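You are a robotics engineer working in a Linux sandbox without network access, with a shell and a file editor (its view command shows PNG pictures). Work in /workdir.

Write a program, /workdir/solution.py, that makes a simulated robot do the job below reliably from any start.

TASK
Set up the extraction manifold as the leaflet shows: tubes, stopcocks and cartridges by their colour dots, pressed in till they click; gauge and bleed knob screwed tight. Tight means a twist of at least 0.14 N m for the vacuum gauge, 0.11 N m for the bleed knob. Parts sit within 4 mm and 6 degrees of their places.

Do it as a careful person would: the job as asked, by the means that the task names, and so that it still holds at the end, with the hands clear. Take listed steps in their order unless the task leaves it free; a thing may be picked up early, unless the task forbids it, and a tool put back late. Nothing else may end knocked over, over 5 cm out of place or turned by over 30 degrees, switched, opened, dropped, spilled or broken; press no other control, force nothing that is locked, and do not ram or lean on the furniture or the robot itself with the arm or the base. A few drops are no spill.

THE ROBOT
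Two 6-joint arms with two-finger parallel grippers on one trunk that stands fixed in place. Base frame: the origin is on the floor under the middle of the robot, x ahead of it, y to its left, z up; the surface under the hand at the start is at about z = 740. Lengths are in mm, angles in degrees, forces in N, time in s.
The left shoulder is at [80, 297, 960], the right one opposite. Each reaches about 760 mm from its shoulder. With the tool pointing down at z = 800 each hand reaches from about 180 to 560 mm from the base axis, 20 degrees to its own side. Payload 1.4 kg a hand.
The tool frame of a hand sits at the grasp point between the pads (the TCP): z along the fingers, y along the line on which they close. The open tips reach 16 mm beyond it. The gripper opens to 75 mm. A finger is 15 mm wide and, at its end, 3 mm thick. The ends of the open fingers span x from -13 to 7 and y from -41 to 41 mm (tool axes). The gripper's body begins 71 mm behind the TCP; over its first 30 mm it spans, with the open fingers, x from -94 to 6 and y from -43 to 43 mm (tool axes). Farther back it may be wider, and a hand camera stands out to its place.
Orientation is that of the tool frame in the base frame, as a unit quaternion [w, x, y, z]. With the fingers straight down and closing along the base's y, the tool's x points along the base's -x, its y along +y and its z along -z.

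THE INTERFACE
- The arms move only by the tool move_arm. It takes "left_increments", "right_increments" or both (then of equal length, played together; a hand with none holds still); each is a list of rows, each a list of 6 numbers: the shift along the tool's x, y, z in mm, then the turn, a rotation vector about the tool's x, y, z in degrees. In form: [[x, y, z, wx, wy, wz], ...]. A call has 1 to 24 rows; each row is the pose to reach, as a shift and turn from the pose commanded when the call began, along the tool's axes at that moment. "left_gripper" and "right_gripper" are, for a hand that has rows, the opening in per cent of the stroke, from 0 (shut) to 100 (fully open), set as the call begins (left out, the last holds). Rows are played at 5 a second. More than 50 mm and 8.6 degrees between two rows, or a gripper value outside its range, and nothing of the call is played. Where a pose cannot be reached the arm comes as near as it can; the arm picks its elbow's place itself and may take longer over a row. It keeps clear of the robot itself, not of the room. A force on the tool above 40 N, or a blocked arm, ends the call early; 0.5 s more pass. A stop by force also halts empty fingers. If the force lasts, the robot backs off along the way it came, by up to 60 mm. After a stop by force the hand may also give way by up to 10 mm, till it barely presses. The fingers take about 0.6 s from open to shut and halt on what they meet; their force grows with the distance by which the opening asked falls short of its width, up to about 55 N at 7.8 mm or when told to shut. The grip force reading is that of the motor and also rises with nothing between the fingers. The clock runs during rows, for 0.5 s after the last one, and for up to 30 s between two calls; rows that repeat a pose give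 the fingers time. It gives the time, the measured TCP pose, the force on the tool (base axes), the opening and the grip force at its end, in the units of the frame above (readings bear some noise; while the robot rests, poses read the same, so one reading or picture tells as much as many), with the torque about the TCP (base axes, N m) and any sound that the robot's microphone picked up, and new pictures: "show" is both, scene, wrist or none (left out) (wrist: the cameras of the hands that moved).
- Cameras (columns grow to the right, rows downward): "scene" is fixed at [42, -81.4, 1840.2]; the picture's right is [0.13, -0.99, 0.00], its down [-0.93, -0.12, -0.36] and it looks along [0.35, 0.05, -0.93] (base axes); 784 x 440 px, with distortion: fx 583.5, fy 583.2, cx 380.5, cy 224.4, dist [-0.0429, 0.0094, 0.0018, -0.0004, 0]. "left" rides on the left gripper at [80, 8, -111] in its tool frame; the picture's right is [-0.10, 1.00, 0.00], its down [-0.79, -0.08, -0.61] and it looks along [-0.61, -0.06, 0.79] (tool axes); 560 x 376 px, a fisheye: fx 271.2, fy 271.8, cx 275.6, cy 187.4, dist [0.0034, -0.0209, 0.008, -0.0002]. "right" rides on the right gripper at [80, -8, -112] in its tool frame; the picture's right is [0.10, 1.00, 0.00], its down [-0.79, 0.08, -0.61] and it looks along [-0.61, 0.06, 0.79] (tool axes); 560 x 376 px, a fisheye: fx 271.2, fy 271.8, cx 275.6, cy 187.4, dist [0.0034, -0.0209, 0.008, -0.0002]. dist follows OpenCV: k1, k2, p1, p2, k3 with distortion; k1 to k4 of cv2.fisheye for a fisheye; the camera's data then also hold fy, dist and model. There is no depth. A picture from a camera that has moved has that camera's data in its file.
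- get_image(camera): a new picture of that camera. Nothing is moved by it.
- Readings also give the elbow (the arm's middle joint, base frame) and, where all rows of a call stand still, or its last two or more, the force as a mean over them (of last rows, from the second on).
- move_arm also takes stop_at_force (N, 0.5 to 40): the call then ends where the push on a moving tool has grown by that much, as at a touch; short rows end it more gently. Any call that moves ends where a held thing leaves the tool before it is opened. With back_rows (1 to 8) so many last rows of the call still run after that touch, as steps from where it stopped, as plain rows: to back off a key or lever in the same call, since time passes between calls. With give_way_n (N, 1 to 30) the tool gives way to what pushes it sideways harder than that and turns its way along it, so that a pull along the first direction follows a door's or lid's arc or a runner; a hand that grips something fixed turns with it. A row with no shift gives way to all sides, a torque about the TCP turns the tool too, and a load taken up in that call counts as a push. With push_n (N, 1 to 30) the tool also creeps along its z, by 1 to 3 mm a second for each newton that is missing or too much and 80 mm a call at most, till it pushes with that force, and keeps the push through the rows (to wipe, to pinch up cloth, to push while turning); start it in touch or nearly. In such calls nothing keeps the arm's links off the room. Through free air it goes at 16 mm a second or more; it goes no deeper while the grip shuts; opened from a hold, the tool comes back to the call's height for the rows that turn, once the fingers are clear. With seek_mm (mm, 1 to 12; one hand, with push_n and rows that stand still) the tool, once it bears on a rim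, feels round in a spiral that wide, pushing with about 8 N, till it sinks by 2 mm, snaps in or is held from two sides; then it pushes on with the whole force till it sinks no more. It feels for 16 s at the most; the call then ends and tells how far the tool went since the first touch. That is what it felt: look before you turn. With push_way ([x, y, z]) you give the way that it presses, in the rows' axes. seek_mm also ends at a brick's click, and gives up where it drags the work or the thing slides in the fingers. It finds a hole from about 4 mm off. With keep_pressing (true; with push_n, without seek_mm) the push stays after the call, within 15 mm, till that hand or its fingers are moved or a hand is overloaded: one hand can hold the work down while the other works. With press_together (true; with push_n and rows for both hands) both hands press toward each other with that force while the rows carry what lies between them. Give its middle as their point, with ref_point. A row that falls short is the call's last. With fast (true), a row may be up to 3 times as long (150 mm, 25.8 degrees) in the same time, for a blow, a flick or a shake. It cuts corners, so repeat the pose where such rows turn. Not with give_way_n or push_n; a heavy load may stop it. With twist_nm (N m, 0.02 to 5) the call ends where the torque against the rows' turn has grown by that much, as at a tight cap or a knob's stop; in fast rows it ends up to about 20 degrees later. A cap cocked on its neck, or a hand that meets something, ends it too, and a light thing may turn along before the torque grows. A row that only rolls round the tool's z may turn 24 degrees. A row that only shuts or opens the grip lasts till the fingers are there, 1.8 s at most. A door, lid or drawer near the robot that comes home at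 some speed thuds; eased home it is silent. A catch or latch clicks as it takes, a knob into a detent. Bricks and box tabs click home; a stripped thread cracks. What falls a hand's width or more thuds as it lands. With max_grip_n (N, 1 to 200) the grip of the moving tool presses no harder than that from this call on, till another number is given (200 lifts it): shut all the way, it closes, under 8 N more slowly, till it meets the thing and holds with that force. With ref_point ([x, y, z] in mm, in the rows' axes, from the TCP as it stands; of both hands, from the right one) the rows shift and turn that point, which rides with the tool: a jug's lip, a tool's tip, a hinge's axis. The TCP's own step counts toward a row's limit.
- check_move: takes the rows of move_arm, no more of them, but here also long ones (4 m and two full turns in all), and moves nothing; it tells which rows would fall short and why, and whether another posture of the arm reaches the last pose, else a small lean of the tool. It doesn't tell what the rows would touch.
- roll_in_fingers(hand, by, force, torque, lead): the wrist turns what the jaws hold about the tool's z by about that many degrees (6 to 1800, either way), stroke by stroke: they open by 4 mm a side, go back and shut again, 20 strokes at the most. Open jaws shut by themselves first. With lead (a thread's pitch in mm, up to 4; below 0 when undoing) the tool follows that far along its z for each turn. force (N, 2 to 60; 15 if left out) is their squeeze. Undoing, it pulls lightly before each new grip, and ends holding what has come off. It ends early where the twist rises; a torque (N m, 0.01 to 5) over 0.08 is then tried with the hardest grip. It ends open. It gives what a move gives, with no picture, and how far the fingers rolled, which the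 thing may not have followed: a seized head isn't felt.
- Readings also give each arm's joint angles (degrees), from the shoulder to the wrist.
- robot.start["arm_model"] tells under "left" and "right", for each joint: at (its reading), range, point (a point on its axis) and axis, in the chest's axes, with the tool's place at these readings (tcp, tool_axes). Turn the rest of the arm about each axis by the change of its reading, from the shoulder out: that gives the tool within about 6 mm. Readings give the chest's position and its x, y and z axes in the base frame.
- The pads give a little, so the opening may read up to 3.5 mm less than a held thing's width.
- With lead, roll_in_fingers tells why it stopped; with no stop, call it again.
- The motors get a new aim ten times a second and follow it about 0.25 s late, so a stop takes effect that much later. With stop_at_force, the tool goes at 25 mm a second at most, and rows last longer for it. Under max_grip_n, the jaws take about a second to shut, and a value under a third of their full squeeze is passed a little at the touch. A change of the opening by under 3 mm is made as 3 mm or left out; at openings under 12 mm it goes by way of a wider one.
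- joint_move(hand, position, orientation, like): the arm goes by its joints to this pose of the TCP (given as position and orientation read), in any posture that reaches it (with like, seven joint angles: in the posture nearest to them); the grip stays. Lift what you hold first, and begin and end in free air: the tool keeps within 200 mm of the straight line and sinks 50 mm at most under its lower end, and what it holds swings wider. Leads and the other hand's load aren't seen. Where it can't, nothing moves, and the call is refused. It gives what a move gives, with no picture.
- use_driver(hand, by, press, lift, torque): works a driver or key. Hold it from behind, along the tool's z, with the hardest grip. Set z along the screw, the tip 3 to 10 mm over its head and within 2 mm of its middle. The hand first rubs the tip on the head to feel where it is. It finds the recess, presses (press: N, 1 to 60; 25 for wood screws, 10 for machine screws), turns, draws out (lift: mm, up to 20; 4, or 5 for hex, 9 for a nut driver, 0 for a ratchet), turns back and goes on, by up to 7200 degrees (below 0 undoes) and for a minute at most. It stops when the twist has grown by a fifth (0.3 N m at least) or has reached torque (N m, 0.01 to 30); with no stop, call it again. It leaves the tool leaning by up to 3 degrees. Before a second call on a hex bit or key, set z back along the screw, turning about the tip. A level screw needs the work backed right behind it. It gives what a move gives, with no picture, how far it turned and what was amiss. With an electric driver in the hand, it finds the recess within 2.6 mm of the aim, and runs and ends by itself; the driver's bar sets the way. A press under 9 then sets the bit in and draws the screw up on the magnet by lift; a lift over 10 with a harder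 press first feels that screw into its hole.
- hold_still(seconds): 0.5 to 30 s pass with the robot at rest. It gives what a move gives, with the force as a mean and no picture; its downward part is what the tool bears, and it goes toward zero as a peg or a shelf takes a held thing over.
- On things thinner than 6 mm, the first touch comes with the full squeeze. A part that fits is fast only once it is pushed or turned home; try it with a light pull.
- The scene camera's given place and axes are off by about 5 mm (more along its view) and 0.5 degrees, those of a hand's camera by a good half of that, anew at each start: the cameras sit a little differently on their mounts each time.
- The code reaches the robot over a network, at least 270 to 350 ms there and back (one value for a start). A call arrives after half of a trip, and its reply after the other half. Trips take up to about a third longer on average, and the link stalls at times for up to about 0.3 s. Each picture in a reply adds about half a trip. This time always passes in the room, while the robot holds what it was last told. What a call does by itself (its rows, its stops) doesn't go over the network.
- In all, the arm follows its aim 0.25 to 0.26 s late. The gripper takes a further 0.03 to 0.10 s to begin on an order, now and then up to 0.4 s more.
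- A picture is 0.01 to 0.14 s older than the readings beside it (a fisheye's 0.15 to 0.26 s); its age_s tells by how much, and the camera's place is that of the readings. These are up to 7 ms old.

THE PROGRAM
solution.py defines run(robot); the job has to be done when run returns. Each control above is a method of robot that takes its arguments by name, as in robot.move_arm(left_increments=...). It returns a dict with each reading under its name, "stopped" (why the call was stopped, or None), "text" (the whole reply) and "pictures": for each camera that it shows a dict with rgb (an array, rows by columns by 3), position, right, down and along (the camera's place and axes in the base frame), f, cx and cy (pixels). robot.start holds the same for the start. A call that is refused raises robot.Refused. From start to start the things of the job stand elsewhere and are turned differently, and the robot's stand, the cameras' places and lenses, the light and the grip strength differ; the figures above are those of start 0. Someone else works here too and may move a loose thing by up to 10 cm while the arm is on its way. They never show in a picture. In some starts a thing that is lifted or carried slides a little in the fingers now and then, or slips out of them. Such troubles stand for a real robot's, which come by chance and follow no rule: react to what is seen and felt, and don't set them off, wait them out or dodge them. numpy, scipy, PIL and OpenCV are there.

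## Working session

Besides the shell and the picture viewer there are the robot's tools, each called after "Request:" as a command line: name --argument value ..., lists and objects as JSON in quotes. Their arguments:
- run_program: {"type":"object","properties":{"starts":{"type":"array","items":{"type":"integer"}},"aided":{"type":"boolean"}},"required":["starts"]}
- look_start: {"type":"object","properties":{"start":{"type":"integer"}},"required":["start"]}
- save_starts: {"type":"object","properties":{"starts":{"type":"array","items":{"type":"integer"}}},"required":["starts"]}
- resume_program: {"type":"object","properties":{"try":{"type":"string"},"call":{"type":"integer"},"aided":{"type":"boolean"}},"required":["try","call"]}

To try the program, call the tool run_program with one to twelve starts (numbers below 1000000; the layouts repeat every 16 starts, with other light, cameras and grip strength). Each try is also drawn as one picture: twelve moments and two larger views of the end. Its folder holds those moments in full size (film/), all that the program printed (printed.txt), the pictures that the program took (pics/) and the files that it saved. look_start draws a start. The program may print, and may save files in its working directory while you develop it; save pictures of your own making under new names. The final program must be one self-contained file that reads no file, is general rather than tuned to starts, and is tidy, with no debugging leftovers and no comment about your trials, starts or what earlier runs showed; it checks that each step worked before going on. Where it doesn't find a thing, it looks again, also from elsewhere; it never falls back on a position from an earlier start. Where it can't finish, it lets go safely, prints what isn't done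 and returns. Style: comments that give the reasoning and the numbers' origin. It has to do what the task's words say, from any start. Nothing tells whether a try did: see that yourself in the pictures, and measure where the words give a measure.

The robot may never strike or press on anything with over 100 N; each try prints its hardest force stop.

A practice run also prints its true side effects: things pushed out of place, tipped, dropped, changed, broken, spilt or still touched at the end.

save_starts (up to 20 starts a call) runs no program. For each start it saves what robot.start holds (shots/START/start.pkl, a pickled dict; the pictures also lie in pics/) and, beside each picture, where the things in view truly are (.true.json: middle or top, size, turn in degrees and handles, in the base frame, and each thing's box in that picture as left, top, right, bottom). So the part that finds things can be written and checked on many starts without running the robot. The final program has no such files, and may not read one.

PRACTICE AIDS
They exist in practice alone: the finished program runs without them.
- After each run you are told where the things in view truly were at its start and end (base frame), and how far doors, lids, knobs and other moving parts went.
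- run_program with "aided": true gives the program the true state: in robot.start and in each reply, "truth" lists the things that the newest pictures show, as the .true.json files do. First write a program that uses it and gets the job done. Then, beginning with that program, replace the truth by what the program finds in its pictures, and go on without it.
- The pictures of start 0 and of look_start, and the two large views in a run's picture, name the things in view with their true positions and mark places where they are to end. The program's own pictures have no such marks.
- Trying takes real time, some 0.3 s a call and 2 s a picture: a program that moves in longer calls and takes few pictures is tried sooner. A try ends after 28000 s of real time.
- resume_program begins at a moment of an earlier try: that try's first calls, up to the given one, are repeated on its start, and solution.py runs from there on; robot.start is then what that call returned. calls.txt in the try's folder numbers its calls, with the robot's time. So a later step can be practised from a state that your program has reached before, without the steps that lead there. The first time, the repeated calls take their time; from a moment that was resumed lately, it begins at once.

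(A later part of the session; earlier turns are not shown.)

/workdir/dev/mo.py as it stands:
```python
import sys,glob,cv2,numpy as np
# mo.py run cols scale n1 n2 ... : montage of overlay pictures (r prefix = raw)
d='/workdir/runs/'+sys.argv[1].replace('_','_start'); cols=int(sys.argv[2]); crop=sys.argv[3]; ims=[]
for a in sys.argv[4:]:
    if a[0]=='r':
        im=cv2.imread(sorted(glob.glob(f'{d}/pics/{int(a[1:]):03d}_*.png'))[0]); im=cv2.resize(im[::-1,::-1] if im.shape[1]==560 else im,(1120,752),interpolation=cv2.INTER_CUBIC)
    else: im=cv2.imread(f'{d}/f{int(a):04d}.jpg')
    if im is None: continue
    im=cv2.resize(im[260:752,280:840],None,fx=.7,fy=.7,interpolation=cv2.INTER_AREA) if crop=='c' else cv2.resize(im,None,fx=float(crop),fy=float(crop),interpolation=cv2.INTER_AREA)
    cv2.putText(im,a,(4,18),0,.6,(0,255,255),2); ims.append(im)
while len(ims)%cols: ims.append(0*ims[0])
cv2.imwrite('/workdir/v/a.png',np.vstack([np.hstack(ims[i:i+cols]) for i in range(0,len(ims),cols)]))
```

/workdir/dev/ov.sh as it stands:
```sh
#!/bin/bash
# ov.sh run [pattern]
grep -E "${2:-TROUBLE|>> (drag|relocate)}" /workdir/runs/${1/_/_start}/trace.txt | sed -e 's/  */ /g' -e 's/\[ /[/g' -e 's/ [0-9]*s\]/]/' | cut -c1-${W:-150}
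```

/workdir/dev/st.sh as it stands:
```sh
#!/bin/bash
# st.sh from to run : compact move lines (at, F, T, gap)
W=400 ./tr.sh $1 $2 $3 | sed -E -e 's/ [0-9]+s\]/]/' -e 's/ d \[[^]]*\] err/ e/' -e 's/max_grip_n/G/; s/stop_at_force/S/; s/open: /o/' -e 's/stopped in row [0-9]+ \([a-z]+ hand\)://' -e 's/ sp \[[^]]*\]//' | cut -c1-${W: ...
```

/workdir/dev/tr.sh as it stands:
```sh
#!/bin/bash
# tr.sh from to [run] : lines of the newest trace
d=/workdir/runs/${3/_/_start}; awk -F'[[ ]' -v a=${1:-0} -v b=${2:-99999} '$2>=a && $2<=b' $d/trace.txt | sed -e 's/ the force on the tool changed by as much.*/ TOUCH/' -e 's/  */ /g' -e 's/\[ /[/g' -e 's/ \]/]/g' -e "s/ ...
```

Request:
run_program --starts '[96,102,107,108,115,116,120,122,126,131,136,121]'

```text
start 96: the program ran to its end; ended at 1800 s after 825 calls; force stops 0; side effects: none; picture: runs/036_start96/film.png
truly, at the start (base frame, mm): manifold rack middle [443.0, -416.0, 794.0], turned -66.0 degrees; manifold lid middle [598.0, -369.0, 761.0], turned -98.0 degrees; red collection tube middle [439.0, 209.0, 794.0], turned -87.0 degrees; yellow collection tube middle [444.0, 125.0, 794.0], turned -87.0 degrees; green collection tube middle [434.0, 293.0, 794.0], turned -87.0 degrees; blue collection tube middle [441.0, 167.0, 794.0], turned -87.0 degrees; purple collection tube middle [436.0, 251.0, 794.0], turned -87.0 degrees; red stopcock middle [342.0, 161.0, 779.0], turned -87.0 degrees; red extraction cartridge middle [388.0, 248.0, 781.0], turned -87.0 degrees; yellow stopcock middle [335.0, 287.0, 779.0], turned -87.0 degrees; yellow extraction cartridge middle [393.0, 164.0, 781.0], turned -87.0 degrees; green stopcock middle [345.0, 119.0, 779.0], turned -87.0 degrees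; green extraction cartridge middle [391.0, 206.0, 781.0], turned -87.0 degrees; blue stopcock middle [337.0, 245.0, 779.0], turned -87.0 degrees; blue extraction cartridge middle [396.0, 123.0, 781.0], turned -87.0 degrees; purple stopcock middle [340.0, 203.0, 779.0], turned -87.0 degrees
truly, at the end (base frame, mm): manifold rack middle [469.0, -86.0, 804.0], turned -85.0 degrees; manifold lid middle [470.0, -86.0, 865.0], turned -85.0 degrees; red stopcock middle [460.0, 3.0, 896.0], turned -83.0 degrees; red extraction cartridge middle [463.0, 3.0, 942.0], turned -136.0 degrees; yellow stopcock middle [463.0, -33.0, 896.0], turned -76.0 degrees; yellow extraction cartridge middle [466.0, -32.0, 942.0], turned -124.0 degrees; green stopcock middle [465.0, -68.0, 896.0], turned -86.0 degrees; green extraction cartridge middle [469.0, -68.0, 942.0], turned -141.0 degrees; blue stopcock middle [469.0, -104.0, 896.0], turned -84.0 degrees; blue extraction cartridge middle [472.0, -104.0, 942.0], turned -136.0 degrees; purple stopcock middle [472.0, -140.0, 896.0], turned -85.0 degrees; purple extraction cartridge middle [475.0, -140.0, 942.0], turned 135.0 degrees; blanking stopper middle [478.0, -176.0, 891.0], turned -126.0 degrees; vacuum gauge middle [374.0, -61.0, 786.0], turned -15.0 degrees; bleed knob middle [380.0, -125.0, 780.0], turned -27.0 degrees; gauge holder middle [308.0, -286.0, 748.0], turned -85.0 degrees
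calls 826 real 3446s cpu 126s troubles 3

start 102: the program ran to its end; ended at 1807 s after 824 calls; force stops 0; side effects: none; picture: runs/036_start102/film.png
truly, at the start (base frame, mm): manifold rack middle [433.0, -443.0, 794.0], turned -96.0 degrees; manifold lid middle [640.0, -530.0, 761.0], turned -144.0 degrees; red collection tube middle [506.0, 160.0, 794.0], turned -77.0 degrees; yellow collection tube middle [525.0, 78.0, 794.0], turned -77.0 degrees; green collection tube middle [487.0, 242.0, 794.0], turned -77.0 degrees; blue collection tube middle [516.0, 119.0, 794.0], turned -77.0 degrees; purple collection tube middle [497.0, 201.0, 794.0], turned -77.0 degrees; red stopcock middle [419.0, 97.0, 779.0], turned -77.0 degrees; red extraction cartridge middle [450.0, 190.0, 781.0], turned -77.0 degrees; yellow stopcock middle [391.0, 220.0, 779.0], turned -77.0 degrees; yellow extraction cartridge middle [469.0, 108.0, 781.0], turned -77.0 degrees; green stopcock middle [428.0, 56.0, 779.0], turned -77.0 degrees; green extraction cartridge middle [459.0, 149.0, 781.0], turned -77.0 degrees; blue stopcock middle [400.0, 179.0, 779.0], turned -77.0 degrees; blue extraction cartridge middle [478.0, 67.0, 781.0], turned -77.0 degrees; purple stopcock middle [409.0, 138.0, 779.0], turned -77.0 degrees
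truly, at the end (base frame, mm): manifold rack middle [485.0, -174.0, 804.0], turned -92.0 degrees; manifold lid middle [482.0, -174.0, 865.0], turned -92.0 degrees; red collection tube middle [489.0, -84.0, 804.0], turned -107.0 degrees; red stopcock middle [482.0, -84.0, 896.0], turned -94.0 degrees; red extraction cartridge middle [486.0, -84.0, 942.0], turned -117.0 degrees; yellow stopcock middle [481.0, -119.0, 896.0], turned -94.0 degrees; yellow extraction cartridge middle [485.0, -120.0, 942.0], turned -99.0 degrees; green stopcock middle [480.0, -155.0, 896.0], turned -93.0 degrees; green extraction cartridge middle [482.0, -155.0, 943.0], turned -124.0 degrees; blue stopcock middle [478.0, -192.0, 896.0], turned -93.0 degrees; blue extraction cartridge middle [482.0, -192.0, 942.0], turned -131.0 degrees; purple stopcock middle [477.0, -227.0, 896.0], turned -93.0 degrees; purple extraction cartridge middle [480.0, -227.0, 943.0], turned 129.0 degrees; blanking stopper middle [479.0, -264.0, 891.0], turned -117.0 degrees; vacuum gauge middle [391.0, -138.0, 786.0], turned 172.0 degrees; bleed knob middle [388.0, -202.0, 780.0], turned -31.0 degrees
calls 825 real 3579s cpu 140s troubles 2

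start 107: the program ran to its end; ended at 1704 s after 795 calls; force stops 0; side effects: none; picture: runs/036_start107/film.png
truly, at the start (base frame, mm): manifold rack middle [574.0, -339.0, 794.0], turned -90.0 degrees; manifold lid middle [704.0, -312.0, 761.0], turned 100.0 degrees; red collection tube middle [548.0, 265.0, 794.0], turned -96.0 degrees; yellow collection tube middle [538.0, 182.0, 794.0], turned -96.0 degrees; green collection tube middle [557.0, 349.0, 794.0], turned -96.0 degrees; blue collection tube middle [543.0, 224.0, 794.0], turned -96.0 degrees; purple collection tube middle [552.0, 307.0, 794.0], turned -96.0 degrees; red stopcock middle [444.0, 235.0, 779.0], turned -96.0 degrees; red extraction cartridge middle [504.0, 313.0, 781.0], turned -96.0 degrees; yellow stopcock middle [458.0, 360.0, 779.0], turned -96.0 degrees; yellow extraction cartridge middle [495.0, 229.0, 781.0], turned -96.0 degrees; green stopcock middle [440.0, 193.0, 779.0], turned -96.0 degrees; green extraction cartridge middle [500.0, 271.0, 781.0], turned -96.0 degrees; blue stopcock middle [454.0, 318.0, 779.0], turned -96.0 degrees; blue extraction cartridge middle [490.0, 187.0, 781.0], turned -96.0 degrees; purple stopcock middle [449.0, 276.0, 779.0], turned -96.0 degrees
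truly, at the end (base frame, mm): manifold rack middle [559.0, -21.0, 804.0], turned -85.0 degrees; manifold lid middle [559.0, -23.0, 865.0], turned -86.0 degrees; red collection tube middle [552.0, 69.0, 804.0], turned -80.0 degrees; red stopcock middle [548.0, 66.0, 896.0], turned -85.0 degrees; red extraction cartridge middle [552.0, 66.0, 942.0], turned -128.0 degrees; yellow stopcock middle [551.0, 30.0, 896.0], turned -84.0 degrees; yellow extraction cartridge middle [555.0, 30.0, 942.0], turned -141.0 degrees; green stopcock middle [554.0, -6.0, 896.0], turned -84.0 degrees; green extraction cartridge middle [557.0, -5.0, 942.0], turned -132.0 degrees; blue stopcock middle [557.0, -42.0, 896.0], turned -84.0 degrees; blue extraction cartridge middle [560.0, -41.0, 942.0], turned -114.0 degrees; purple stopcock middle [559.0, -78.0, 896.0], turned -86.0 degrees; purple extraction cartridge middle [563.0, -77.0, 942.0], turned 121.0 degrees; blanking stopper middle [566.0, -113.0, 891.0], turned -130.0 degrees; vacuum gauge middle [463.0, 2.0, 786.0], turned -104.0 degrees; bleed knob middle [468.0, -62.0, 780.0], turned 59.0 degrees
calls 796 real 3414s cpu 110s troubles 0

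start 108: the program ran to its end; ended at 1695 s after 787 calls; force stops 0; side effects: none; picture: runs/036_start108/film.png
truly, at the start (base frame, mm): manifold rack middle [441.0, -376.0, 794.0], turned -81.0 degrees; manifold lid middle [606.0, -191.0, 761.0], turned 98.0 degrees; red collection tube middle [522.0, 210.0, 794.0], turned -64.0 degrees; yellow collection tube middle [559.0, 135.0, 794.0], turned -64.0 degrees; green collection tube middle [484.0, 285.0, 794.0], turned -64.0 degrees; blue collection tube middle [540.0, 172.0, 794.0], turned -64.0 degrees; purple collection tube middle [503.0, 248.0, 794.0], turned -64.0 degrees; red stopcock middle [452.0, 128.0, 779.0], turned -64.0 degrees; red extraction cartridge middle [460.0, 226.0, 781.0], turned -64.0 degrees; yellow stopcock middle [395.0, 241.0, 779.0], turned -64.0 degrees; yellow extraction cartridge middle [497.0, 151.0, 781.0], turned -64.0 degrees; green extraction cartridge middle [479.0, 189.0, 781.0], turned -64.0 degrees; blue stopcock middle [414.0, 203.0, 779.0], turned -64.0 degrees; blue extraction cartridge middle [516.0, 113.0, 781.0], turned -64.0 degrees; purple stopcock middle [433.0, 166.0, 779.0], turned -64.0 degrees; purple extraction cartridge middle [507.0, 399.0, 749.0], turned -6.0 degrees
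truly, at the end (base frame, mm): manifold rack middle [481.0, -116.0, 804.0], turned -88.0 degrees; manifold lid middle [481.0, -118.0, 865.0], turned -88.0 degrees; red stopcock middle [474.0, -28.0, 896.0], turned -88.0 degrees; red extraction cartridge middle [478.0, -29.0, 942.0], turned -108.0 degrees; yellow stopcock middle [475.0, -64.0, 896.0], turned -87.0 degrees; yellow extraction cartridge middle [479.0, -64.0, 942.0], turned -93.0 degrees; green stopcock middle [477.0, -100.0, 896.0], turned -89.0 degrees; green extraction cartridge middle [480.0, -100.0, 942.0], turned -133.0 degrees; blue stopcock middle [478.0, -136.0, 896.0], turned -89.0 degrees; blue extraction cartridge middle [481.0, -136.0, 942.0], turned -132.0 degrees; purple stopcock middle [480.0, -172.0, 896.0], turned -91.0 degrees; purple extraction cartridge middle [483.0, -172.0, 942.0], turned 41.0 degrees; blanking stopper middle [484.0, -208.0, 891.0], turned -39.0 degrees; vacuum gauge middle [385.0, -88.0, 786.0], turned 50.0 degrees; bleed knob middle [388.0, -152.0, 780.0], turned 103.0 degrees; gauge holder middle [299.0, -258.0, 748.0], turned -92.0 degrees
calls 788 real 3423s cpu 115s troubles 1

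start 115: the program ran to its end; ended at 1630 s after 777 calls; force stops 0; side effects: none; picture: runs/036_start115/film.png
truly, at the start (base frame, mm): manifold rack middle [409.0, -432.0, 794.0], turned 2.0 degrees; manifold lid middle [599.0, -384.0, 761.0], turned -95.0 degrees; red collection tube middle [586.0, 179.0, 794.0], turned -107.0 degrees; yellow collection tube middle [562.0, 99.0, 794.0], turned -107.0 degrees; green collection tube middle [611.0, 259.0, 794.0], turned -107.0 degrees; blue collection tube middle [574.0, 139.0, 794.0], turned -107.0 degrees; purple collection tube middle [598.0, 219.0, 794.0], turned -107.0 degrees; red stopcock middle [479.0, 168.0, 779.0], turned -107.0 degrees; red extraction cartridge middle [553.0, 233.0, 781.0], turned -107.0 degrees; yellow stopcock middle [516.0, 289.0, 779.0], turned -107.0 degrees; yellow extraction cartridge middle [528.0, 153.0, 781.0], turned -107.0 degrees; green stopcock middle [467.0, 128.0, 779.0], turned -107.0 degrees; green extraction cartridge middle [540.0, 193.0, 781.0], turned -107.0 degrees; blue stopcock middle [504.0, 248.0, 779.0], turned -107.0 degrees; blue extraction cartridge middle [516.0, 113.0, 781.0], turned -107.0 degrees; purple stopcock middle [491.0, 208.0, 779.0], turned -107.0 degrees
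truly, at the end (base frame, mm): manifold rack middle [530.0, -110.0, 804.0], turned -89.0 degrees; manifold lid middle [530.0, -111.0, 865.0], turned -90.0 degrees; red collection tube middle [529.0, -21.0, 804.0], turned -75.0 degrees; red stopcock middle [527.0, -21.0, 896.0], turned -90.0 degrees; red extraction cartridge middle [531.0, -21.0, 942.0], turned -158.0 degrees; yellow stopcock middle [527.0, -57.0, 896.0], turned -89.0 degrees; yellow extraction cartridge middle [530.0, -57.0, 942.0], turned -140.0 degrees; green stopcock middle [527.0, -93.0, 896.0], turned -90.0 degrees; green extraction cartridge middle [530.0, -93.0, 942.0], turned -140.0 degrees; blue stopcock middle [527.0, -129.0, 896.0], turned -89.0 degrees; blue extraction cartridge middle [530.0, -129.0, 942.0], turned -125.0 degrees; purple stopcock middle [526.0, -165.0, 896.0], turned -90.0 degrees; purple extraction cartridge middle [530.0, -165.0, 942.0], turned 65.0 degrees; blanking stopper middle [529.0, -201.0, 891.0], turned -139.0 degrees; vacuum gauge middle [436.0, -78.0, 786.0], turned -41.0 degrees; bleed knob middle [436.0, -142.0, 780.0], turned -132.0 degrees
calls 778 real 3275s cpu 112s troubles 1

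start 116: the program ran to its end; ended at 1690 s after 831 calls; force stops 0; side effects: none; picture: runs/036_start116/film.png
truly, at the start (base frame, mm): manifold rack middle [405.0, -302.0, 794.0], turned -91.0 degrees; manifold lid middle [579.0, -323.0, 761.0], turned 62.0 degrees; red collection tube middle [465.0, 335.0, 794.0], turned -81.0 degrees; yellow collection tube middle [478.0, 252.0, 794.0], turned -81.0 degrees; green collection tube middle [452.0, 418.0, 794.0], turned -81.0 degrees; blue collection tube middle [471.0, 294.0, 794.0], turned -81.0 degrees; purple collection tube middle [458.0, 377.0, 794.0], turned -81.0 degrees; red stopcock middle [373.0, 278.0, 779.0], turned -81.0 degrees; red extraction cartridge middle [411.0, 369.0, 781.0], turned -81.0 degrees; yellow stopcock middle [354.0, 403.0, 779.0], turned -81.0 degrees; yellow extraction cartridge middle [424.0, 286.0, 781.0], turned -81.0 degrees; green stopcock middle [380.0, 237.0, 779.0], turned -81.0 degrees; green extraction cartridge middle [417.0, 328.0, 781.0], turned -81.0 degrees; blue stopcock middle [360.0, 361.0, 779.0], turned -81.0 degrees; blue extraction cartridge middle [430.0, 245.0, 781.0], turned -81.0 degrees; purple stopcock middle [367.0, 320.0, 779.0], turned -81.0 degrees
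truly, at the end (base frame, mm): manifold rack middle [506.0, 5.0, 804.0], turned -91.0 degrees; manifold lid middle [506.0, 6.0, 865.0], turned -92.0 degrees; red collection tube middle [508.0, 94.0, 804.0], turned -91.0 degrees; red stopcock middle [506.0, 96.0, 896.0], turned -91.0 degrees; red extraction cartridge middle [510.0, 95.0, 942.0], turned -158.0 degrees; yellow stopcock middle [505.0, 60.0, 896.0], turned -92.0 degrees; yellow extraction cartridge middle [508.0, 59.0, 942.0], turned -142.0 degrees; green stopcock middle [504.0, 24.0, 896.0], turned -90.0 degrees; green extraction cartridge middle [507.0, 24.0, 942.0], turned -138.0 degrees; blue stopcock middle [502.0, -12.0, 896.0], turned -91.0 degrees; blue extraction cartridge middle [506.0, -13.0, 942.0], turned -147.0 degrees; purple stopcock middle [501.0, -49.0, 896.0], turned -86.0 degrees; purple extraction cartridge middle [504.0, -48.0, 942.0], turned 167.0 degrees; blanking stopper middle [503.0, -84.0, 891.0], turned -112.0 degrees; vacuum gauge middle [413.0, 41.0, 786.0], turned 162.0 degrees; bleed knob middle [411.0, -23.0, 780.0], turned -128.0 degrees
calls 832 real 3383s cpu 110s troubles 1

start 120: the program ran to its end; ended at 1595 s after 741 calls; force stops 0; side effects: none; picture: runs/036_start120/film.png
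truly, at the start (base frame, mm): manifold rack middle [543.0, -366.0, 794.0], turned 174.0 degrees; manifold lid middle [561.0, -587.0, 761.0], turned 163.0 degrees; red collection tube middle [562.0, 151.0, 794.0], turned -90.0 degrees; yellow collection tube middle [562.0, 67.0, 794.0], turned -90.0 degrees; green collection tube middle [563.0, 235.0, 794.0], turned -90.0 degrees; blue collection tube middle [562.0, 109.0, 794.0], turned -90.0 degrees; purple collection tube middle [563.0, 193.0, 794.0], turned -90.0 degrees; red stopcock middle [463.0, 110.0, 779.0], turned -90.0 degrees; red extraction cartridge middle [515.0, 194.0, 781.0], turned -90.0 degrees; yellow stopcock middle [464.0, 236.0, 779.0], turned -90.0 degrees; yellow extraction cartridge middle [514.0, 110.0, 781.0], turned -90.0 degrees; green stopcock middle [462.0, 68.0, 779.0], turned -90.0 degrees; green extraction cartridge middle [514.0, 152.0, 781.0], turned -90.0 degrees; blue stopcock middle [463.0, 194.0, 779.0], turned -90.0 degrees; blue extraction cartridge middle [514.0, 68.0, 781.0], turned -90.0 degrees; purple stopcock middle [463.0, 152.0, 779.0], turned -90.0 degrees
truly, at the end (base frame, mm): manifold rack middle [540.0, -175.0, 804.0], turned -94.0 degrees; manifold lid middle [539.0, -177.0, 865.0], turned -94.0 degrees; red stopcock middle [542.0, -87.0, 896.0], turned -95.0 degrees; red extraction cartridge middle [546.0, -88.0, 942.0], turned -120.0 degrees; yellow stopcock middle [540.0, -122.0, 896.0], turned -94.0 degrees; yellow extraction cartridge middle [543.0, -123.0, 942.0], turned -115.0 degrees; green stopcock middle [537.0, -158.0, 896.0], turned -95.0 degrees; green extraction cartridge middle [540.0, -158.0, 942.0], turned -118.0 degrees; blue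 stopcock middle [534.0, -194.0, 896.0], turned -95.0 degrees; blue extraction cartridge middle [537.0, -194.0, 942.0], turned -153.0 degrees; purple stopcock middle [531.0, -230.0, 896.0], turned -95.0 degrees; purple extraction cartridge middle [535.0, -230.0, 942.0], turned 53.0 degrees; blanking stopper middle [532.0, -266.0, 891.0], turned -123.0 degrees; vacuum gauge middle [448.0, -137.0, 786.0], turned -92.0 degrees; bleed knob middle [443.0, -201.0, 780.0], turned -174.0 degrees; gauge holder middle [330.0, -280.0, 748.0], turned -99.0 degrees
calls 742 real 3176s cpu 94s troubles 0

start 122: the program ran to its end; ended at 1499 s after 728 calls; force stops 0; side effects: none; picture: runs/036_start122/film.png
truly, at the start (base frame, mm): manifold rack middle [459.0, -393.0, 794.0], turned -92.0 degrees; manifold lid middle [595.0, -300.0, 761.0], turned -109.0 degrees; red collection tube middle [520.0, 315.0, 794.0], turned -84.0 degrees; yellow collection tube middle [529.0, 231.0, 794.0], turned -84.0 degrees; green collection tube middle [512.0, 398.0, 794.0], turned -84.0 degrees; blue collection tube middle [525.0, 273.0, 794.0], turned -84.0 degrees; purple collection tube middle [516.0, 356.0, 794.0], turned -84.0 degrees; red stopcock middle [426.0, 263.0, 779.0], turned -84.0 degrees; red extraction cartridge middle [468.0, 352.0, 781.0], turned -84.0 degrees; yellow stopcock middle [413.0, 388.0, 779.0], turned -84.0 degrees; yellow extraction cartridge middle [477.0, 268.0, 781.0], turned -84.0 degrees; green stopcock middle [430.0, 221.0, 779.0], turned -84.0 degrees; green extraction cartridge middle [472.0, 310.0, 781.0], turned -84.0 degrees; blue stopcock middle [417.0, 346.0, 779.0], turned -84.0 degrees; blue extraction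 cartridge middle [608.0, 150.0, 749.0], turned 21.0 degrees; purple stopcock middle [421.0, 305.0, 779.0], turned -84.0 degrees
truly, at the end (base frame, mm): manifold rack middle [539.0, -27.0, 804.0], turned -92.0 degrees; manifold lid middle [541.0, -28.0, 865.0], turned -93.0 degrees; red stopcock middle [542.0, 62.0, 896.0], turned -93.0 degrees; red extraction cartridge middle [546.0, 62.0, 942.0], turned -116.0 degrees; yellow stopcock middle [540.0, 26.0, 896.0], turned -93.0 degrees; yellow extraction cartridge middle [544.0, 26.0, 942.0], turned -112.0 degrees; green stopcock middle [539.0, -10.0, 896.0], turned -92.0 degrees; green extraction cartridge middle [542.0, -10.0, 942.0], turned -122.0 degrees; blue stopcock middle [537.0, -46.0, 896.0], turned -93.0 degrees; blue extraction cartridge middle [540.0, -46.0, 942.0], turned 80.0 degrees; purple stopcock middle [536.0, -81.0, 896.0], turned -94.0 degrees; purple extraction cartridge middle [539.0, -82.0, 942.0], turned -138.0 degrees; blanking stopper middle [537.0, -118.0, 891.0], turned -119.0 degrees; vacuum gauge middle [449.0, 7.0, 786.0], turned -90.0 degrees; bleed knob middle [447.0, -57.0, 780.0], turned -147.0 degrees; impinger bottle middle [442.0, -825.0, 788.0], turned -92.0 degrees
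calls 729 real 3064s cpu 107s troubles 2

start 126: the program ran to its end; ended at 1748 s after 821 calls; force stops 0; side effects: none; picture: runs/036_start126/film.png
truly, at the start (base frame, mm): manifold rack middle [469.0, -500.0, 794.0], turned -71.0 degrees; manifold lid middle [687.0, -448.0, 761.0], turned 46.0 degrees; red collection tube middle [546.0, 225.0, 794.0], turned -88.0 degrees; yellow collection tube middle [549.0, 141.0, 794.0], turned -88.0 degrees; green collection tube middle [542.0, 309.0, 794.0], turned -88.0 degrees; blue collection tube middle [547.0, 183.0, 794.0], turned -88.0 degrees; purple collection tube middle [544.0, 267.0, 794.0], turned -88.0 degrees; red stopcock middle [448.0, 179.0, 779.0], turned -88.0 degrees; red extraction cartridge middle [496.0, 265.0, 781.0], turned -88.0 degrees; yellow stopcock middle [443.0, 305.0, 779.0], turned -88.0 degrees; yellow extraction cartridge middle [499.0, 181.0, 781.0], turned -88.0 degrees; green stopcock middle [450.0, 137.0, 779.0], turned -88.0 degrees; green extraction cartridge middle [498.0, 223.0, 781.0], turned -88.0 degrees; blue stopcock middle [445.0, 263.0, 779.0], turned -88.0 degrees; blue extraction cartridge middle [501.0, 139.0, 781.0], turned -88.0 degrees; purple stopcock middle [446.0, 221.0, 779.0], turned -88.0 degrees
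truly, at the end (base frame, mm): manifold rack middle [512.0, -86.0, 804.0], turned -83.0 degrees; manifold lid middle [510.0, -85.0, 865.0], turned -83.0 degrees; red stopcock middle [496.0, 4.0, 896.0], turned -82.0 degrees; red extraction cartridge middle [622.0, 253.0, 781.0], turned -121.0 degrees; yellow stopcock middle [500.0, -32.0, 896.0], turned -85.0 degrees; yellow extraction cartridge middle [579.0, 181.0, 781.0], turned -121.0 degrees; green stopcock middle [505.0, -68.0, 896.0], turned -82.0 degrees; green extraction cartridge middle [601.0, 217.0, 781.0], turned -121.0 degrees; blue stopcock middle [509.0, -103.0, 896.0], turned -82.0 degrees; blue extraction cartridge middle [558.0, 144.0, 781.0], turned -121.0 degrees; purple stopcock middle [513.0, -139.0, 896.0], turned -86.0 degrees; purple extraction cartridge middle [662.0, 458.0, 749.0], turned 167.0 degrees; blanking stopper middle [521.0, -174.0, 891.0], turned -153.0 degrees; vacuum gauge middle [414.0, -64.0, 786.0], turned -60.0 degrees; bleed knob middle [421.0, -128.0, 780.0], turned -103.0 degrees; cartridge holder middle [590.0, 199.0, 755.0], turned -120.0 degrees
, in inspect
    starts += [sighting.start for sighting in self.scan(views[-1], thing, area)[:6]]
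                                              ~~~~~~~~~^^^^^^^^^^^^^^^^^^^^^^^^
  File "solution.py", line 2580, in scan
    r=_scan(self,view,thing,*a)
  File "solution.py", line 1833, in scan
    for rest in RESTS.get(thing.kind, [pose()]) + rare * thing.astray:
                                                  ~~~~~^~~~~~~~~~~~~~
TypeError: can't multiply sequence by non-int of type 'numpy.bool'

calls 822 real 3442s cpu 112s troubles 11

start 131: the program ran to its end; ended at 1723 s after 775 calls; force stops 0; side effects: none; picture: runs/036_start131/film.png
truly, at the start (base frame, mm): manifold rack middle [409.0, -432.0, 794.0], turned 2.0 degrees; manifold lid middle [599.0, -384.0, 761.0], turned -95.0 degrees; red collection tube middle [586.0, 179.0, 794.0], turned -107.0 degrees; yellow collection tube middle [562.0, 99.0, 794.0], turned -107.0 degrees; green collection tube middle [611.0, 259.0, 794.0], turned -107.0 degrees; blue collection tube middle [574.0, 139.0, 794.0], turned -107.0 degrees; purple collection tube middle [599.0, 219.0, 794.0], turned -107.0 degrees; red stopcock middle [479.0, 168.0, 779.0], turned -107.0 degrees; red extraction cartridge middle [553.0, 233.0, 781.0], turned -107.0 degrees; yellow stopcock middle [516.0, 288.0, 779.0], turned -107.0 degrees; yellow extraction cartridge middle [528.0, 153.0, 781.0], turned -107.0 degrees; green stopcock middle [467.0, 128.0, 779.0], turned -107.0 degrees; green extraction cartridge middle [540.0, 193.0, 781.0], turned -107.0 degrees; blue stopcock middle [504.0, 248.0, 779.0], turned -107.0 degrees; blue extraction cartridge middle [516.0, 113.0, 781.0], turned -107.0 degrees; purple stopcock middle [491.0, 208.0, 779.0], turned -107.0 degrees
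truly, at the end (base frame, mm): manifold rack middle [531.0, -112.0, 804.0], turned -90.0 degrees; manifold lid middle [529.0, -111.0, 865.0], turned -90.0 degrees; red collection tube middle [530.0, -22.0, 804.0], turned -75.0 degrees; red stopcock middle [526.0, -21.0, 896.0], turned -90.0 degrees; red extraction cartridge middle [530.0, -21.0, 942.0], turned -146.0 degrees; yellow stopcock middle [526.0, -57.0, 896.0], turned -88.0 degrees; yellow extraction cartridge middle [529.0, -57.0, 942.0], turned -135.0 degrees; green stopcock middle [526.0, -93.0, 896.0], turned -91.0 degrees; green extraction cartridge middle [530.0, -93.0, 942.0], turned -141.0 degrees; blue stopcock middle [526.0, -129.0, 896.0], turned -89.0 degrees; blue extraction cartridge middle [530.0, -129.0, 942.0], turned -135.0 degrees; purple stopcock middle [526.0, -165.0, 896.0], turned -90.0 degrees; purple extraction cartridge middle [530.0, -165.0, 942.0], turned 66.0 degrees; blanking stopper middle [530.0, -201.0, 891.0], turned -140.0 degrees; vacuum gauge middle [436.0, -79.0, 786.0], turned -27.0 degrees; bleed knob middle [436.0, -143.0, 780.0], turned -138.0 degrees
calls 776 real 3389s cpu 140s troubles 0

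start 136: the program ran to its end; ended at 1765 s after 846 calls; force stops 0; side effects: none; picture: runs/036_start136/film.png
truly, at the start (base frame, mm): manifold rack middle [543.0, -366.0, 794.0], turned 174.0 degrees; manifold lid middle [561.0, -587.0, 761.0], turned 163.0 degrees; red collection tube middle [562.0, 151.0, 794.0], turned -90.0 degrees; yellow collection tube middle [562.0, 67.0, 794.0], turned -90.0 degrees; green collection tube middle [563.0, 235.0, 794.0], turned -90.0 degrees; blue collection tube middle [562.0, 109.0, 794.0], turned -90.0 degrees; purple collection tube middle [563.0, 193.0, 794.0], turned -90.0 degrees; red stopcock middle [463.0, 110.0, 779.0], turned -90.0 degrees; red extraction cartridge middle [515.0, 194.0, 781.0], turned -90.0 degrees; yellow stopcock middle [464.0, 236.0, 779.0], turned -90.0 degrees; yellow extraction cartridge middle [514.0, 110.0, 781.0], turned -90.0 degrees; green stopcock middle [462.0, 68.0, 779.0], turned -90.0 degrees; green extraction cartridge middle [514.0, 152.0, 781.0], turned -90.0 degrees; blue stopcock middle [463.0, 194.0, 779.0], turned -90.0 degrees; blue extraction cartridge middle [514.0, 68.0, 781.0], turned -90.0 degrees; purple stopcock middle [463.0, 152.0, 779.0], turned -90.0 degrees
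truly, at the end (base frame, mm): manifold rack middle [540.0, -176.0, 804.0], turned -94.0 degrees; manifold lid middle [538.0, -176.0, 865.0], turned -94.0 degrees; red collection tube middle [547.0, -87.0, 804.0], turned -119.0 degrees; yellow collection tube middle [545.0, -123.0, 804.0], turned -119.0 degrees; green collection tube middle [541.0, -158.0, 804.0], turned -159.0 degrees; purple collection tube middle [536.0, -231.0, 804.0], turned -118.0 degrees; red stopcock middle [541.0, -86.0, 896.0], turned -95.0 degrees; red extraction cartridge middle [517.0, 196.0, 781.0], turned -91.0 degrees; yellow stopcock middle [538.0, -122.0, 896.0], turned -96.0 degrees; yellow extraction cartridge middle [516.0, 112.0, 781.0], turned -91.0 degrees; green stopcock middle [536.0, -158.0, 896.0], turned -96.0 degrees; green extraction cartridge middle [517.0, 154.0, 781.0], turned -91.0 degrees; blue stopcock middle [533.0, -194.0, 896.0], turned -94.0 degrees; blue extraction cartridge middle [516.0, 70.0, 781.0], turned -91.0 degrees; purple stopcock middle [530.0, -230.0, 896.0], turned -95.0 degrees; purple extraction cartridge middle [538.0, 238.0, 778.0], turned 94.0 degrees
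, in inspect
    starts += [sighting.start for sighting in self.scan(views[-1], thing, area)[:6]]
                                              ~~~~~~~~~^^^^^^^^^^^^^^^^^^^^^^^^
  File "solution.py", line 2580, in scan
    r=_scan(self,view,thing,*a)
  File "solution.py", line 1833, in scan
    for rest in RESTS.get(thing.kind, [pose()]) + rare * thing.astray:
                                                  ~~~~~^~~~~~~~~~~~~~
TypeError: can't multiply sequence by non-int of type 'numpy.bool'

calls 847 real 3457s cpu 100s troubles 4

start 121: the program ran to its end; ended at 1562 s after 739 calls; force stops 0; side effects: none; picture: runs/036_start121/film.png
truly, at the start (base frame, mm): manifold rack middle [408.0, -457.0, 794.0], turned -163.0 degrees; manifold lid middle [651.0, -383.0, 761.0], turned -93.0 degrees; red collection tube middle [428.0, 171.0, 794.0], turned -94.0 degrees; yellow collection tube middle [422.0, 87.0, 794.0], turned -94.0 degrees; green collection tube middle [435.0, 255.0, 794.0], turned -94.0 degrees; blue collection tube middle [425.0, 129.0, 794.0], turned -94.0 degrees; purple collection tube middle [432.0, 213.0, 794.0], turned -94.0 degrees; red stopcock middle [326.0, 137.0, 779.0], turned -94.0 degrees; red extraction cartridge middle [384.0, 217.0, 781.0], turned -94.0 degrees; yellow stopcock middle [336.0, 262.0, 779.0], turned -94.0 degrees; yellow extraction cartridge middle [377.0, 133.0, 781.0], turned -94.0 degrees; green stopcock middle [323.0, 95.0, 779.0], turned -94.0 degrees; green extraction cartridge middle [381.0, 175.0, 781.0], turned -94.0 degrees; blue stopcock middle [333.0, 220.0, 779.0], turned -94.0 degrees; blue extraction cartridge middle [374.0, 91.0, 781.0], turned -94.0 degrees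; purple stopcock middle [329.0, 178.0, 779.0], turned -94.0 degrees
truly, at the end (base frame, mm): manifold rack middle [519.0, -107.0, 804.0], turned -83.0 degrees; manifold lid middle [517.0, -107.0, 865.0], turned -83.0 degrees; red collection tube middle [509.0, -17.0, 804.0], turned -60.0 degrees; red stopcock middle [503.0, -19.0, 896.0], turned -83.0 degrees; red extraction cartridge middle [507.0, -18.0, 942.0], turned -127.0 degrees; yellow stopcock middle [507.0, -54.0, 896.0], turned -82.0 degrees; yellow extraction cartridge middle [511.0, -54.0, 942.0], turned -118.0 degrees; green stopcock middle [512.0, -90.0, 896.0], turned -84.0 degrees; green extraction cartridge middle [515.0, -90.0, 942.0], turned -127.0 degrees; blue stopcock middle [516.0, -126.0, 896.0], turned -83.0 degrees; blue extraction cartridge middle [520.0, -125.0, 942.0], turned -121.0 degrees; purple stopcock middle [521.0, -161.0, 896.0], turned -84.0 degrees; purple extraction cartridge middle [524.0, -161.0, 942.0], turned 132.0 degrees; blanking stopper middle [529.0, -197.0, 891.0], turned -139.0 degrees; vacuum gauge middle [421.0, -86.0, 786.0], turned -98.0 degrees; bleed knob middle [428.0, -150.0, 780.0], turned 84.0 degrees
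calls 740 real 3177s cpu 115s troubles 0
```

```bash
cd /workdir/dev; for s in 96 102 108 115 116 122 126 136; do echo == $s; ./ov.sh 036_$s; done; ./ov.sh 036_96 'yellow (stopcock|cartridge)'
```

```text
== 96
[364] >> drag lid@bench[600.9 -373.8 739.4]
[374] >> relocate lid
[532] TROUBLE the yellow stopcock slipped out
[532] >> relocate yellow stopcock
[550] >> relocate yellow stopcock
[564] TROUBLE the fingers missed the yellow stopcock
[566] >> relocate yellow stopcock
[577] >> relocate yellow stopcock
[581] TROUBLE the yellow stopcock was not seen where it had been
[601] >> relocate yellow stopcock
== 102
[182] TROUBLE something is in the way of the knob
[441] >> drag lid@bench[639.2 -533.3 739.6]
[454] >> relocate lid
[458] >> relocate lid
[462] TROUBLE the lid was not seen where it had been
== 108
[126] >> relocate knob
[129] TROUBLE the knob was not seen where it had been
[392] >> drag lid@bench[601.2 -197.2 739.3]
[406] >> relocate lid
[409] >> drag lid@bench[626.8 -369.7 739.8]
[418] >> relocate lid
== 115
[225] >> relocate rack
[230] TROUBLE the rack was not seen where it had been
[406] >> drag lid@bench[584.9 -388.7 739.1]
[416] >> relocate lid
== 116
[371] >> relocate purple cartridge
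[374] TROUBLE the purple cartridge was not seen where it had been
== 122
[203] >> relocate rack
[208] TROUBLE the rack was not seen where it had been
[217] TROUBLE the rack slipped out
[217] >> relocate rack
== 126
[432] TROUBLE the purple cartridge does not go in
[435] >> relocate tray
[438] TROUBLE the tray was not seen where it had been
[507] >> drag lid@bench[685.8 -430.5 739.4]
[521] >> relocate lid
[672] TROUBLE the fingers missed the yellow stopcock
[681] TROUBLE the fingers missed the yellow stopcock
[689] TROUBLE the fingers missed the yellow stopcock
[697] TROUBLE the fingers missed the yellow stopcock
[705] TROUBLE the fingers missed the yellow stopcock
[713] TROUBLE the fingers missed the yellow stopcock
[722] TROUBLE the fingers missed the yellow stopcock
[731] TROUBLE the fingers missed the yellow stopcock
[816] TROUBLE the fingers missed the purple cartridge
[817] >> relocate purple cartridge
== 136
[245] >> relocate tray
[251] TROUBLE the tray was not seen where it had been
[711] TROUBLE the purple cartridge does not go in
[813] TROUBLE the purple cartridge does not go in
[837] TROUBLE the fingers missed the purple cartridge
[838] >> relocate purple cartridge
[521] CHECKPOINT fit_on_lid yellow stopcock
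[521] >> seize yellow stopcock@tray[-105. -48. 22.] left lean25 tilt0 h29
[530] >> put yellow stopcock@lid[-54. 0. 35.]
[532] TROUBLE the yellow stopcock slipped out
[532] >> relocate yellow stopcock
[532] >> inspect yellow stopcock [526.1 292.2] missed 0
[534] scan yellow stopcock 534 27/80@527,271^0.0 25/75@530,278^0.0 16/58@525,271^0.4
[537] scan yellow stopcock 537 32/79@525,270^0.0 12/52@527,270^-0.4 12/52@526,279^0.3
[537] found yellow stopcock in 537 41 0.79 [550.6 262.2 746. ] [-0.9 0.5 0. ] -120.2
[550] >> relocate yellow stopcock
[550] >> inspect yellow stopcock [295.8 -43. ] missed 0
[552] scan yellow stopcock 552 33/75@294,-45^0.0 25/67@292,-42^0.2 15/59@301,-44^0.0
[557] scan yellow stopcock 557 41/91@294,-43^0.0 48/86@292,-46^0.3 35/83@293,-44^-0.0
[557] found yellow stopcock in 557 45 0.83 [298. -71.3 746. ] [-0.1 1. -0. ] -177.1
[557] >> seize yellow stopcock@bench[298.5 -70.8 745.7] right lean55 tilt0 h31
[564] TROUBLE the fingers missed the yellow stopcock
[566] >> relocate yellow stopcock
[566] >> inspect yellow stopcock [293.4 -44.2] missed 0
[573] scan yellow stopcock 573 41/85@318,-72^0.0 31/76@318,-73^0.0 24/69@325,-71^0.0
[573] found yellow stopcock in 573 46 0.85 [323.7 -97. 746. ] [-0.1 1. 0. ] -174.2
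[573] >> seize yellow stopcock@bench[323.7 -97.1 746. ] left lean-50 tilt0 h31
[577] >> relocate yellow stopcock
[578] >> inspect yellow stopcock [317.2 -70.7] missed 0
[581] scan yellow stopcock 581 40/86@317,-72^0.0 19/67@325,-71^0.0 15/53@316,-71^-0.3
[581] found yellow stopcock in 581 48 0.86 [323.6 -97.4 746. ] [-0.1 1. 0. ] -173.6
[581] TROUBLE the yellow stopcock was not seen where it had been
[581] >> seize yellow stopcock@bench[323.6 -97.4 745.9] left lean-50 tilt0 h31
[589] >> put yellow stopcock@tray[-105. -48. 22.]
[601] >> relocate yellow stopcock
[609] >> seize yellow stopcock@tray[-105. -48. 22.] left lean-20 tilt0 h29
[619] >> put yellow stopcock@lid[-54. 0. 35.]
[763] CHECKPOINT fit_on_lid yellow cartridge
[763] >> seize yellow cartridge@tray[21. 0. 4.] left lean35 tilt0 h45
[771] >> put yellow cartridge@lid[-54. 0. 62.]
```

```bash
cd /workdir/dev; ./ov.sh 036_126 'TROUBLE|>> (seize|put|release)|found' | sed -n '/^\[3[3-9]/,/^\[4[6-9]/p' | head -20; echo; ./ov.sh 036_136 'TROUBLE|>> (seize|put|release)|found' | sed -n '/^\[[6-9][0-9][0-9]\]/p'; echo; W=170 ./st.sh 170 186 036_102
```

```text
[336] >> release off [0.8 -0.3 0.3] tilt 0.2
[338] >> seize purple cartridge@bench[340.8 325.6 747.3] left lean50 tilt0 h45
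[348] >> put purple cartridge@tray[-105. 0. 4.]
[432] TROUBLE the purple cartridge does not go in
[432] >> put purple cartridge@tray[-105. 48. 4.]
[438] found tray in 438 392 0.86 [532.1 225.1 739.9] [-0. -0. 1.] -104.1
[438] TROUBLE the tray was not seen where it had been
[438] >> put purple cartridge@tray[-105. 0. 4.]
[499] >> release off [8.6 -4.1 4. ] tilt 2.2

[711] TROUBLE the purple cartridge does not go in
[711] >> put purple cartridge@tray[-105. 0. 4.]
[722] >> release off [6.2 -0.8 2.1] tilt 1.8
[725] >> seize purple cartridge@tray[-105. 0. 4.] right lean65 tilt0 h58
[736] >> put purple cartridge@lid[54. 0. 62.]
[813] TROUBLE the purple cartridge does not go in
[814] >> put purple cartridge@tray[-105. 0. 4.]
[827] >> release off [1.8 0.4 1.6] tilt 0.6
[830] >> seize purple cartridge@tray[-105. -0. 4.] right lean65 tilt0 h58
[837] TROUBLE the fingers missed the purple cartridge

[170] l 8 e [-1.2 -0.1 1.3] 0.5 at [381.8 -202.6 832.3] F [-1.1 2. -0.4] T [2 3 -3] gap 24.8 
[171] look l d [-0.2 -0.3 0.3 -0. -0.1 0.] rack:91/78 tank:37/97 stand:77/99 leaflet:39/95 HELD [-0.1 -0.1 0.3 -0.1 1. -0.] 37 0.79
[172] l 6 e [-0.4 0.1 -0.8] 0.5 at [382.7 -202.3 811.7] F [0.4 -0.6 -0.3] T [-1 0 -3] gap 24.8 
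[173] look l d [0.2 0.5 0.4 0. 0.1 -0.1] rack:21/62 tank:30/86 stand:72/92 leaflet:37/97 HELD [-0. -0.1 0.4 -0.2 1. -0.] 36 0.77
[174] l 3 e [0.1 -0.8 0.1] 0.3 at [383.6 -202.8 806.] F [-0.8 1.2 0.9] T [2 -2 -3] gap 24.4 {S: 8}
[175] l 2 e [1. -1. -0.3] 0.4 at [382.3 -204.4 803.1] F [-2.1 2.4 -0.2] T [1 0 4] gap 24.4 {S: 8}
[175] offset [-0.8 -2.2 2.7]
[176] l 2 e [0.9 0.5 0.5] 0.5 at [383.9 -201.8 803.5] F [2. -2. -1.3] T [0 1 3] gap 24.8 {S: 8}
[176] offset [1.2 0.7 3.1]
[177] l 1 e [-0.6 0.6 -0.1] 0.1 at [382.4 -201.8 802.4] F [0.9 -1.2 1.7] T [4 0 1] gap 24.8 {S: 8}
[177] offset [-0.6 0.5 1.9]
[178] l 4 e [0.5 -1. 4.4] 0.5 at [383.7 -203.3 800.8] F [-1.1 1.4 4.2] T [2 4 -1] gap 24.8 {S: 6}
[178] offset [0.9 -1.1 0.4]
[179] l 2 e [7.8 -10.5 12.6] 4.0 at [382.8 -203. 799.5] F [0.1 -0.1 9.4] T [8 0 -2] gap 24.8 
[180] l 2 e [-0.8 -0.1 0.] 0.4 at [386.3 -207.7 804.8] F [-2.3 2.7 -0.2] T [-2 -1 -1] gap 24.8 
[181] l 5 e [-2.1 0.4 -1.7] 0.4 at [385.8 -206.1 802.6] F [-1.3 1.4 -1.] T [-2 -1 1] gap 24.8 
[182] l 8 e [-0.5 -0.7 -1.2] 0.3 at [387.4 -207.2 812.6] F [-0.6 0. -0.9] T [2 0 -2] gap 24.8 {S: 7}
[182] offset [3.5 -6.7 12.3]
[182] TROUBLE something is in the way of the knob
[183] l 3 e [-0.9 0.7 -1.2] 0.2 at [386.6 -206.5 831.1] F [1.8 -2.4 -0.9] T [5 1 1] gap 24.8 
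[183] >> put knob@bench[280. -180. 740.]
[184] l 6 e [-0.1 1.2 -0.6] 0.4 at [306.5 -205.2 812.3] F [0.3 -0.8 -1.4] T [3 -1 -2] gap 24.8 
[185] l 4 e [0.1 1.1 -1.] 0.2 at [277.8 -173.7 796.9] F [1. -0.9 -0.8] T [6 -2 1] gap 24.8 
[186] look l d [0.8 0.8 -0.5 0. 0. -0.] tank:51/93 stand:18/90 leaflet:28/82 HELD [0. 0. 0.3 -0.1 0.9 -0.] 39 0.85
```

```bash
cd /workdir/dev; W=190 ./st.sh 338 372 036_126 | sed -e 's/ T \[[^]]*\]//'; python mo.py 036_126 3 c 342 345 351 353 361 369
```

```text
[338] l 4 e [0.1 -0.1 -1.6] 0.1 at [339.8 282.7 789.6] F [-0.2 -0.4 0.3] gap 37.4 
[338] >> seize purple cartridge@bench[340.8 325.6 747.3] left lean50 tilt0 h45
[339] l 4 e [0.4 0.2 -0.5] 0.0 at [340.2 282.8 824.] F [0.8 0.2 -0.6] gap 37.4 
[340] l 23 e [0. 0.2 0.8] 0.4 at [299.4 289.7 812.5] F [-0.7 0.6 0.8] gap 37.4 
[341] l 16 e [-0.5 0. 0.6] 0.3 at [340.4 274. 823.7] F [0.7 -0.9 -0.4] gap 37.4 
[342] l 4 e [-0.6 -0.1 0.1] 0.2 at [340.2 273.9 788.2] F [-0.4 -0.2 1.5] gap 37.4 {o37.0}
[343] look l d [1.1 1.6 0.3 0.1 -0. 0.1] tray:308/83 purple_cartridge:52/98
[344] l 3 e [1.4 -0.6 -0.2] 0.1 at [339.4 273.5 775.8] F [-0.1 0. -0.1] gap 37.4 
[345] look l d [-0.1 -0. -0. 0. -0. 0.] tray:287/84 purple_cartridge:52/98
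[346] l 5 e [-1.7 1. 0.] 0.3 at [336.2 275.1 758.1] F [0.3 0. 1.2] gap 37.4 {S: 6}
[347] l 1 e [-1.7 1.2 0.] 0.5 at [336.2 275.3 758.1] F [-0.2 0.9 0.2] gap 17.4 {G: 200, o0.0}
[348] l 4 e [1.4 -0.3 -0.6] 0.2 at [337.6 274.9 787.4] F [-0.6 -0.1 0.] gap 17.4 
[348] >> put purple cartridge@tray[-105. 0. 4.]
[349] l 10 e [-0.3 -1.2 -0.9] 0.4 at [337.3 443.6 801.6] F [0.3 -0.8 0.2] gap 17.2 
[350] l 23 e [-2.4 2.1 -0.1] 0.5 at [404.6 381.2 843.4] F [1.4 0.4 0.4] gap 17.2 
[351] l 6 e [-0.2 0.8 -0.4] 0.6 at [416.9 369.8 860.5] F [-0.8 0.2 1.4] gap 17.2 
[352] l 6 e [1. -2.5 -0.7] 0.2 at [474.7 310.2 835.2] F [-2. 1. 0.1] gap 17.2 
[353] look l d [0.5 0.2 -0.4 -0.1 0. 0.1] tray:287/73 leaflet:42/70 HELD?
[354] l 1 e [0.3 1.8 1.4] 0.1 at [474.2 314.2 834.3] F [0.2 -0.6 1.8] gap 17.2 
[355] look l d [-1.1 -0. -0.8 0. -0.1 -0.] tray:285/73 leaflet:45/71 HELD?
[356] l 4 e [-1.2 -0.7 1.1] 0.1 at [472.8 311.9 827.6] F [-0.3 0.2 0.6] gap 17.2 {S: 8}
[357] l 2 e [-0.5 -0.1 0.4] 0.1 at [473.5 312.4 824.4] F [-0.8 0.6 0.8] gap 17.2 {S: 8}
[357] offset [-0.5 -0. 29.4]
[358] l 17 e [1.5 1.1 22.4] 0.8 at [475.5 313.6 813.2] F [0.8 -0.1 -0.2] gap 17.2 {S: 6}  TOUCH
[359] l 12 e [14.1 1. 20.3] 4.5 at [488.7 313.8 810.1] F [-0.6 0.4 -0.4] gap 17.2 {S: 11}  TOUCH
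[359] offset [18.6 1.4 16.]
[359] offset [18.6 1.4 16.]
[360] l 5 e [9.2 -1.4 -2.7] 2.9 at [498.5 312.7 830.7] F [-0.5 0.4 0.1] gap 17.2 
[361] l 8 e [0.4 -0.7 -0.3] 0.2 at [474.4 311.9 832.6] F [0.4 0.5 -0.6] gap 17.2 
[362] look l d [7.3 2.9 -3.9 -0.3 0.1 -0.4] tray:299/74 leaflet:39/67 HELD?
[363] l 7 e [-0.7 -0.7 1.4] 0.2 at [477.4 316.6 827.8] F [-1.9 0. 0.9] gap 17.2 {S: 8}
[364] l 2 e [0.1 -0.5 -0.8] 0.2 at [478.1 316.8 823.2] F [-0.1 0. 0.6] gap 17.2 {S: 8}
[364] offset [0.1 -0.4 28.2]
[365] l 17 e [2.2 1.2 19.7] 0.4 at [479.9 318.4 810.4] F [-0.7 0. 0.5] gap 17.2 {S: 6}  TOUCH
[366] l 10 e [11.9 0.8 15.2] 3.9 at [490.8 318.3 804.8] F [-1.7 -0.3 7.9] gap 17.2 {S: 11}
[366] offset [16.2 1.1 10.6]
[366] offset [16.2 1.1 10.6]
[367] l 6 e [-1. 0.6 -2.6] 0.5 at [489.8 317.8 831.8] F [-0.3 0.3 -1.] gap 17.2 
[368] l 4 e [0.1 -1. 1.1] 0.4 at [478.2 316.3 834.] F [0.5 -0.1 -0.6] gap 17.2 
[369] look l d [4. 0.9 -4.5 -0.2 0.1 -0.3] tray:291/71 leaflet:41/63 HELD?
[370] l 9 e [-0.2 -0.1 1.3] 0.3 at [486. 320.6 827.7] F [-1.4 0.1 0.] gap 17.2 {S: 8}
[371] l 2 e [-0.4 -0.1 -0.9] 0.3 at [485.8 320.6 823.1] F [-1.6 -0.1 -0.5] gap 17.2 {S: 8}
[371] offset [1.1 -0.3 28.2]
[372] l 17 e [4.8 -0.5 19.] 0.9 at [490.6 320.4 809.5] F [-0.3 -0.2 -0.8] gap 17.2 {S: 6}  TOUCH[ WARN:0@0.013] global loadsave.cpp:275 findDecoder imread_('/workdir/runs/036_start126/f0342.jpg'): can't open/read file: check file path/integrity
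[ WARN:0@0.019] global loadsave.cpp:275 findDecoder imread_('/workdir/runs/036_start126/f0351.jpg'): can't open/read file: check file path/integrity
[ WARN:0@0.024] global loadsave.cpp:275 findDecoder imread_('/workdir/runs/036_start126/f0361.jpg'): can't open/read file: check file path/integrity
```

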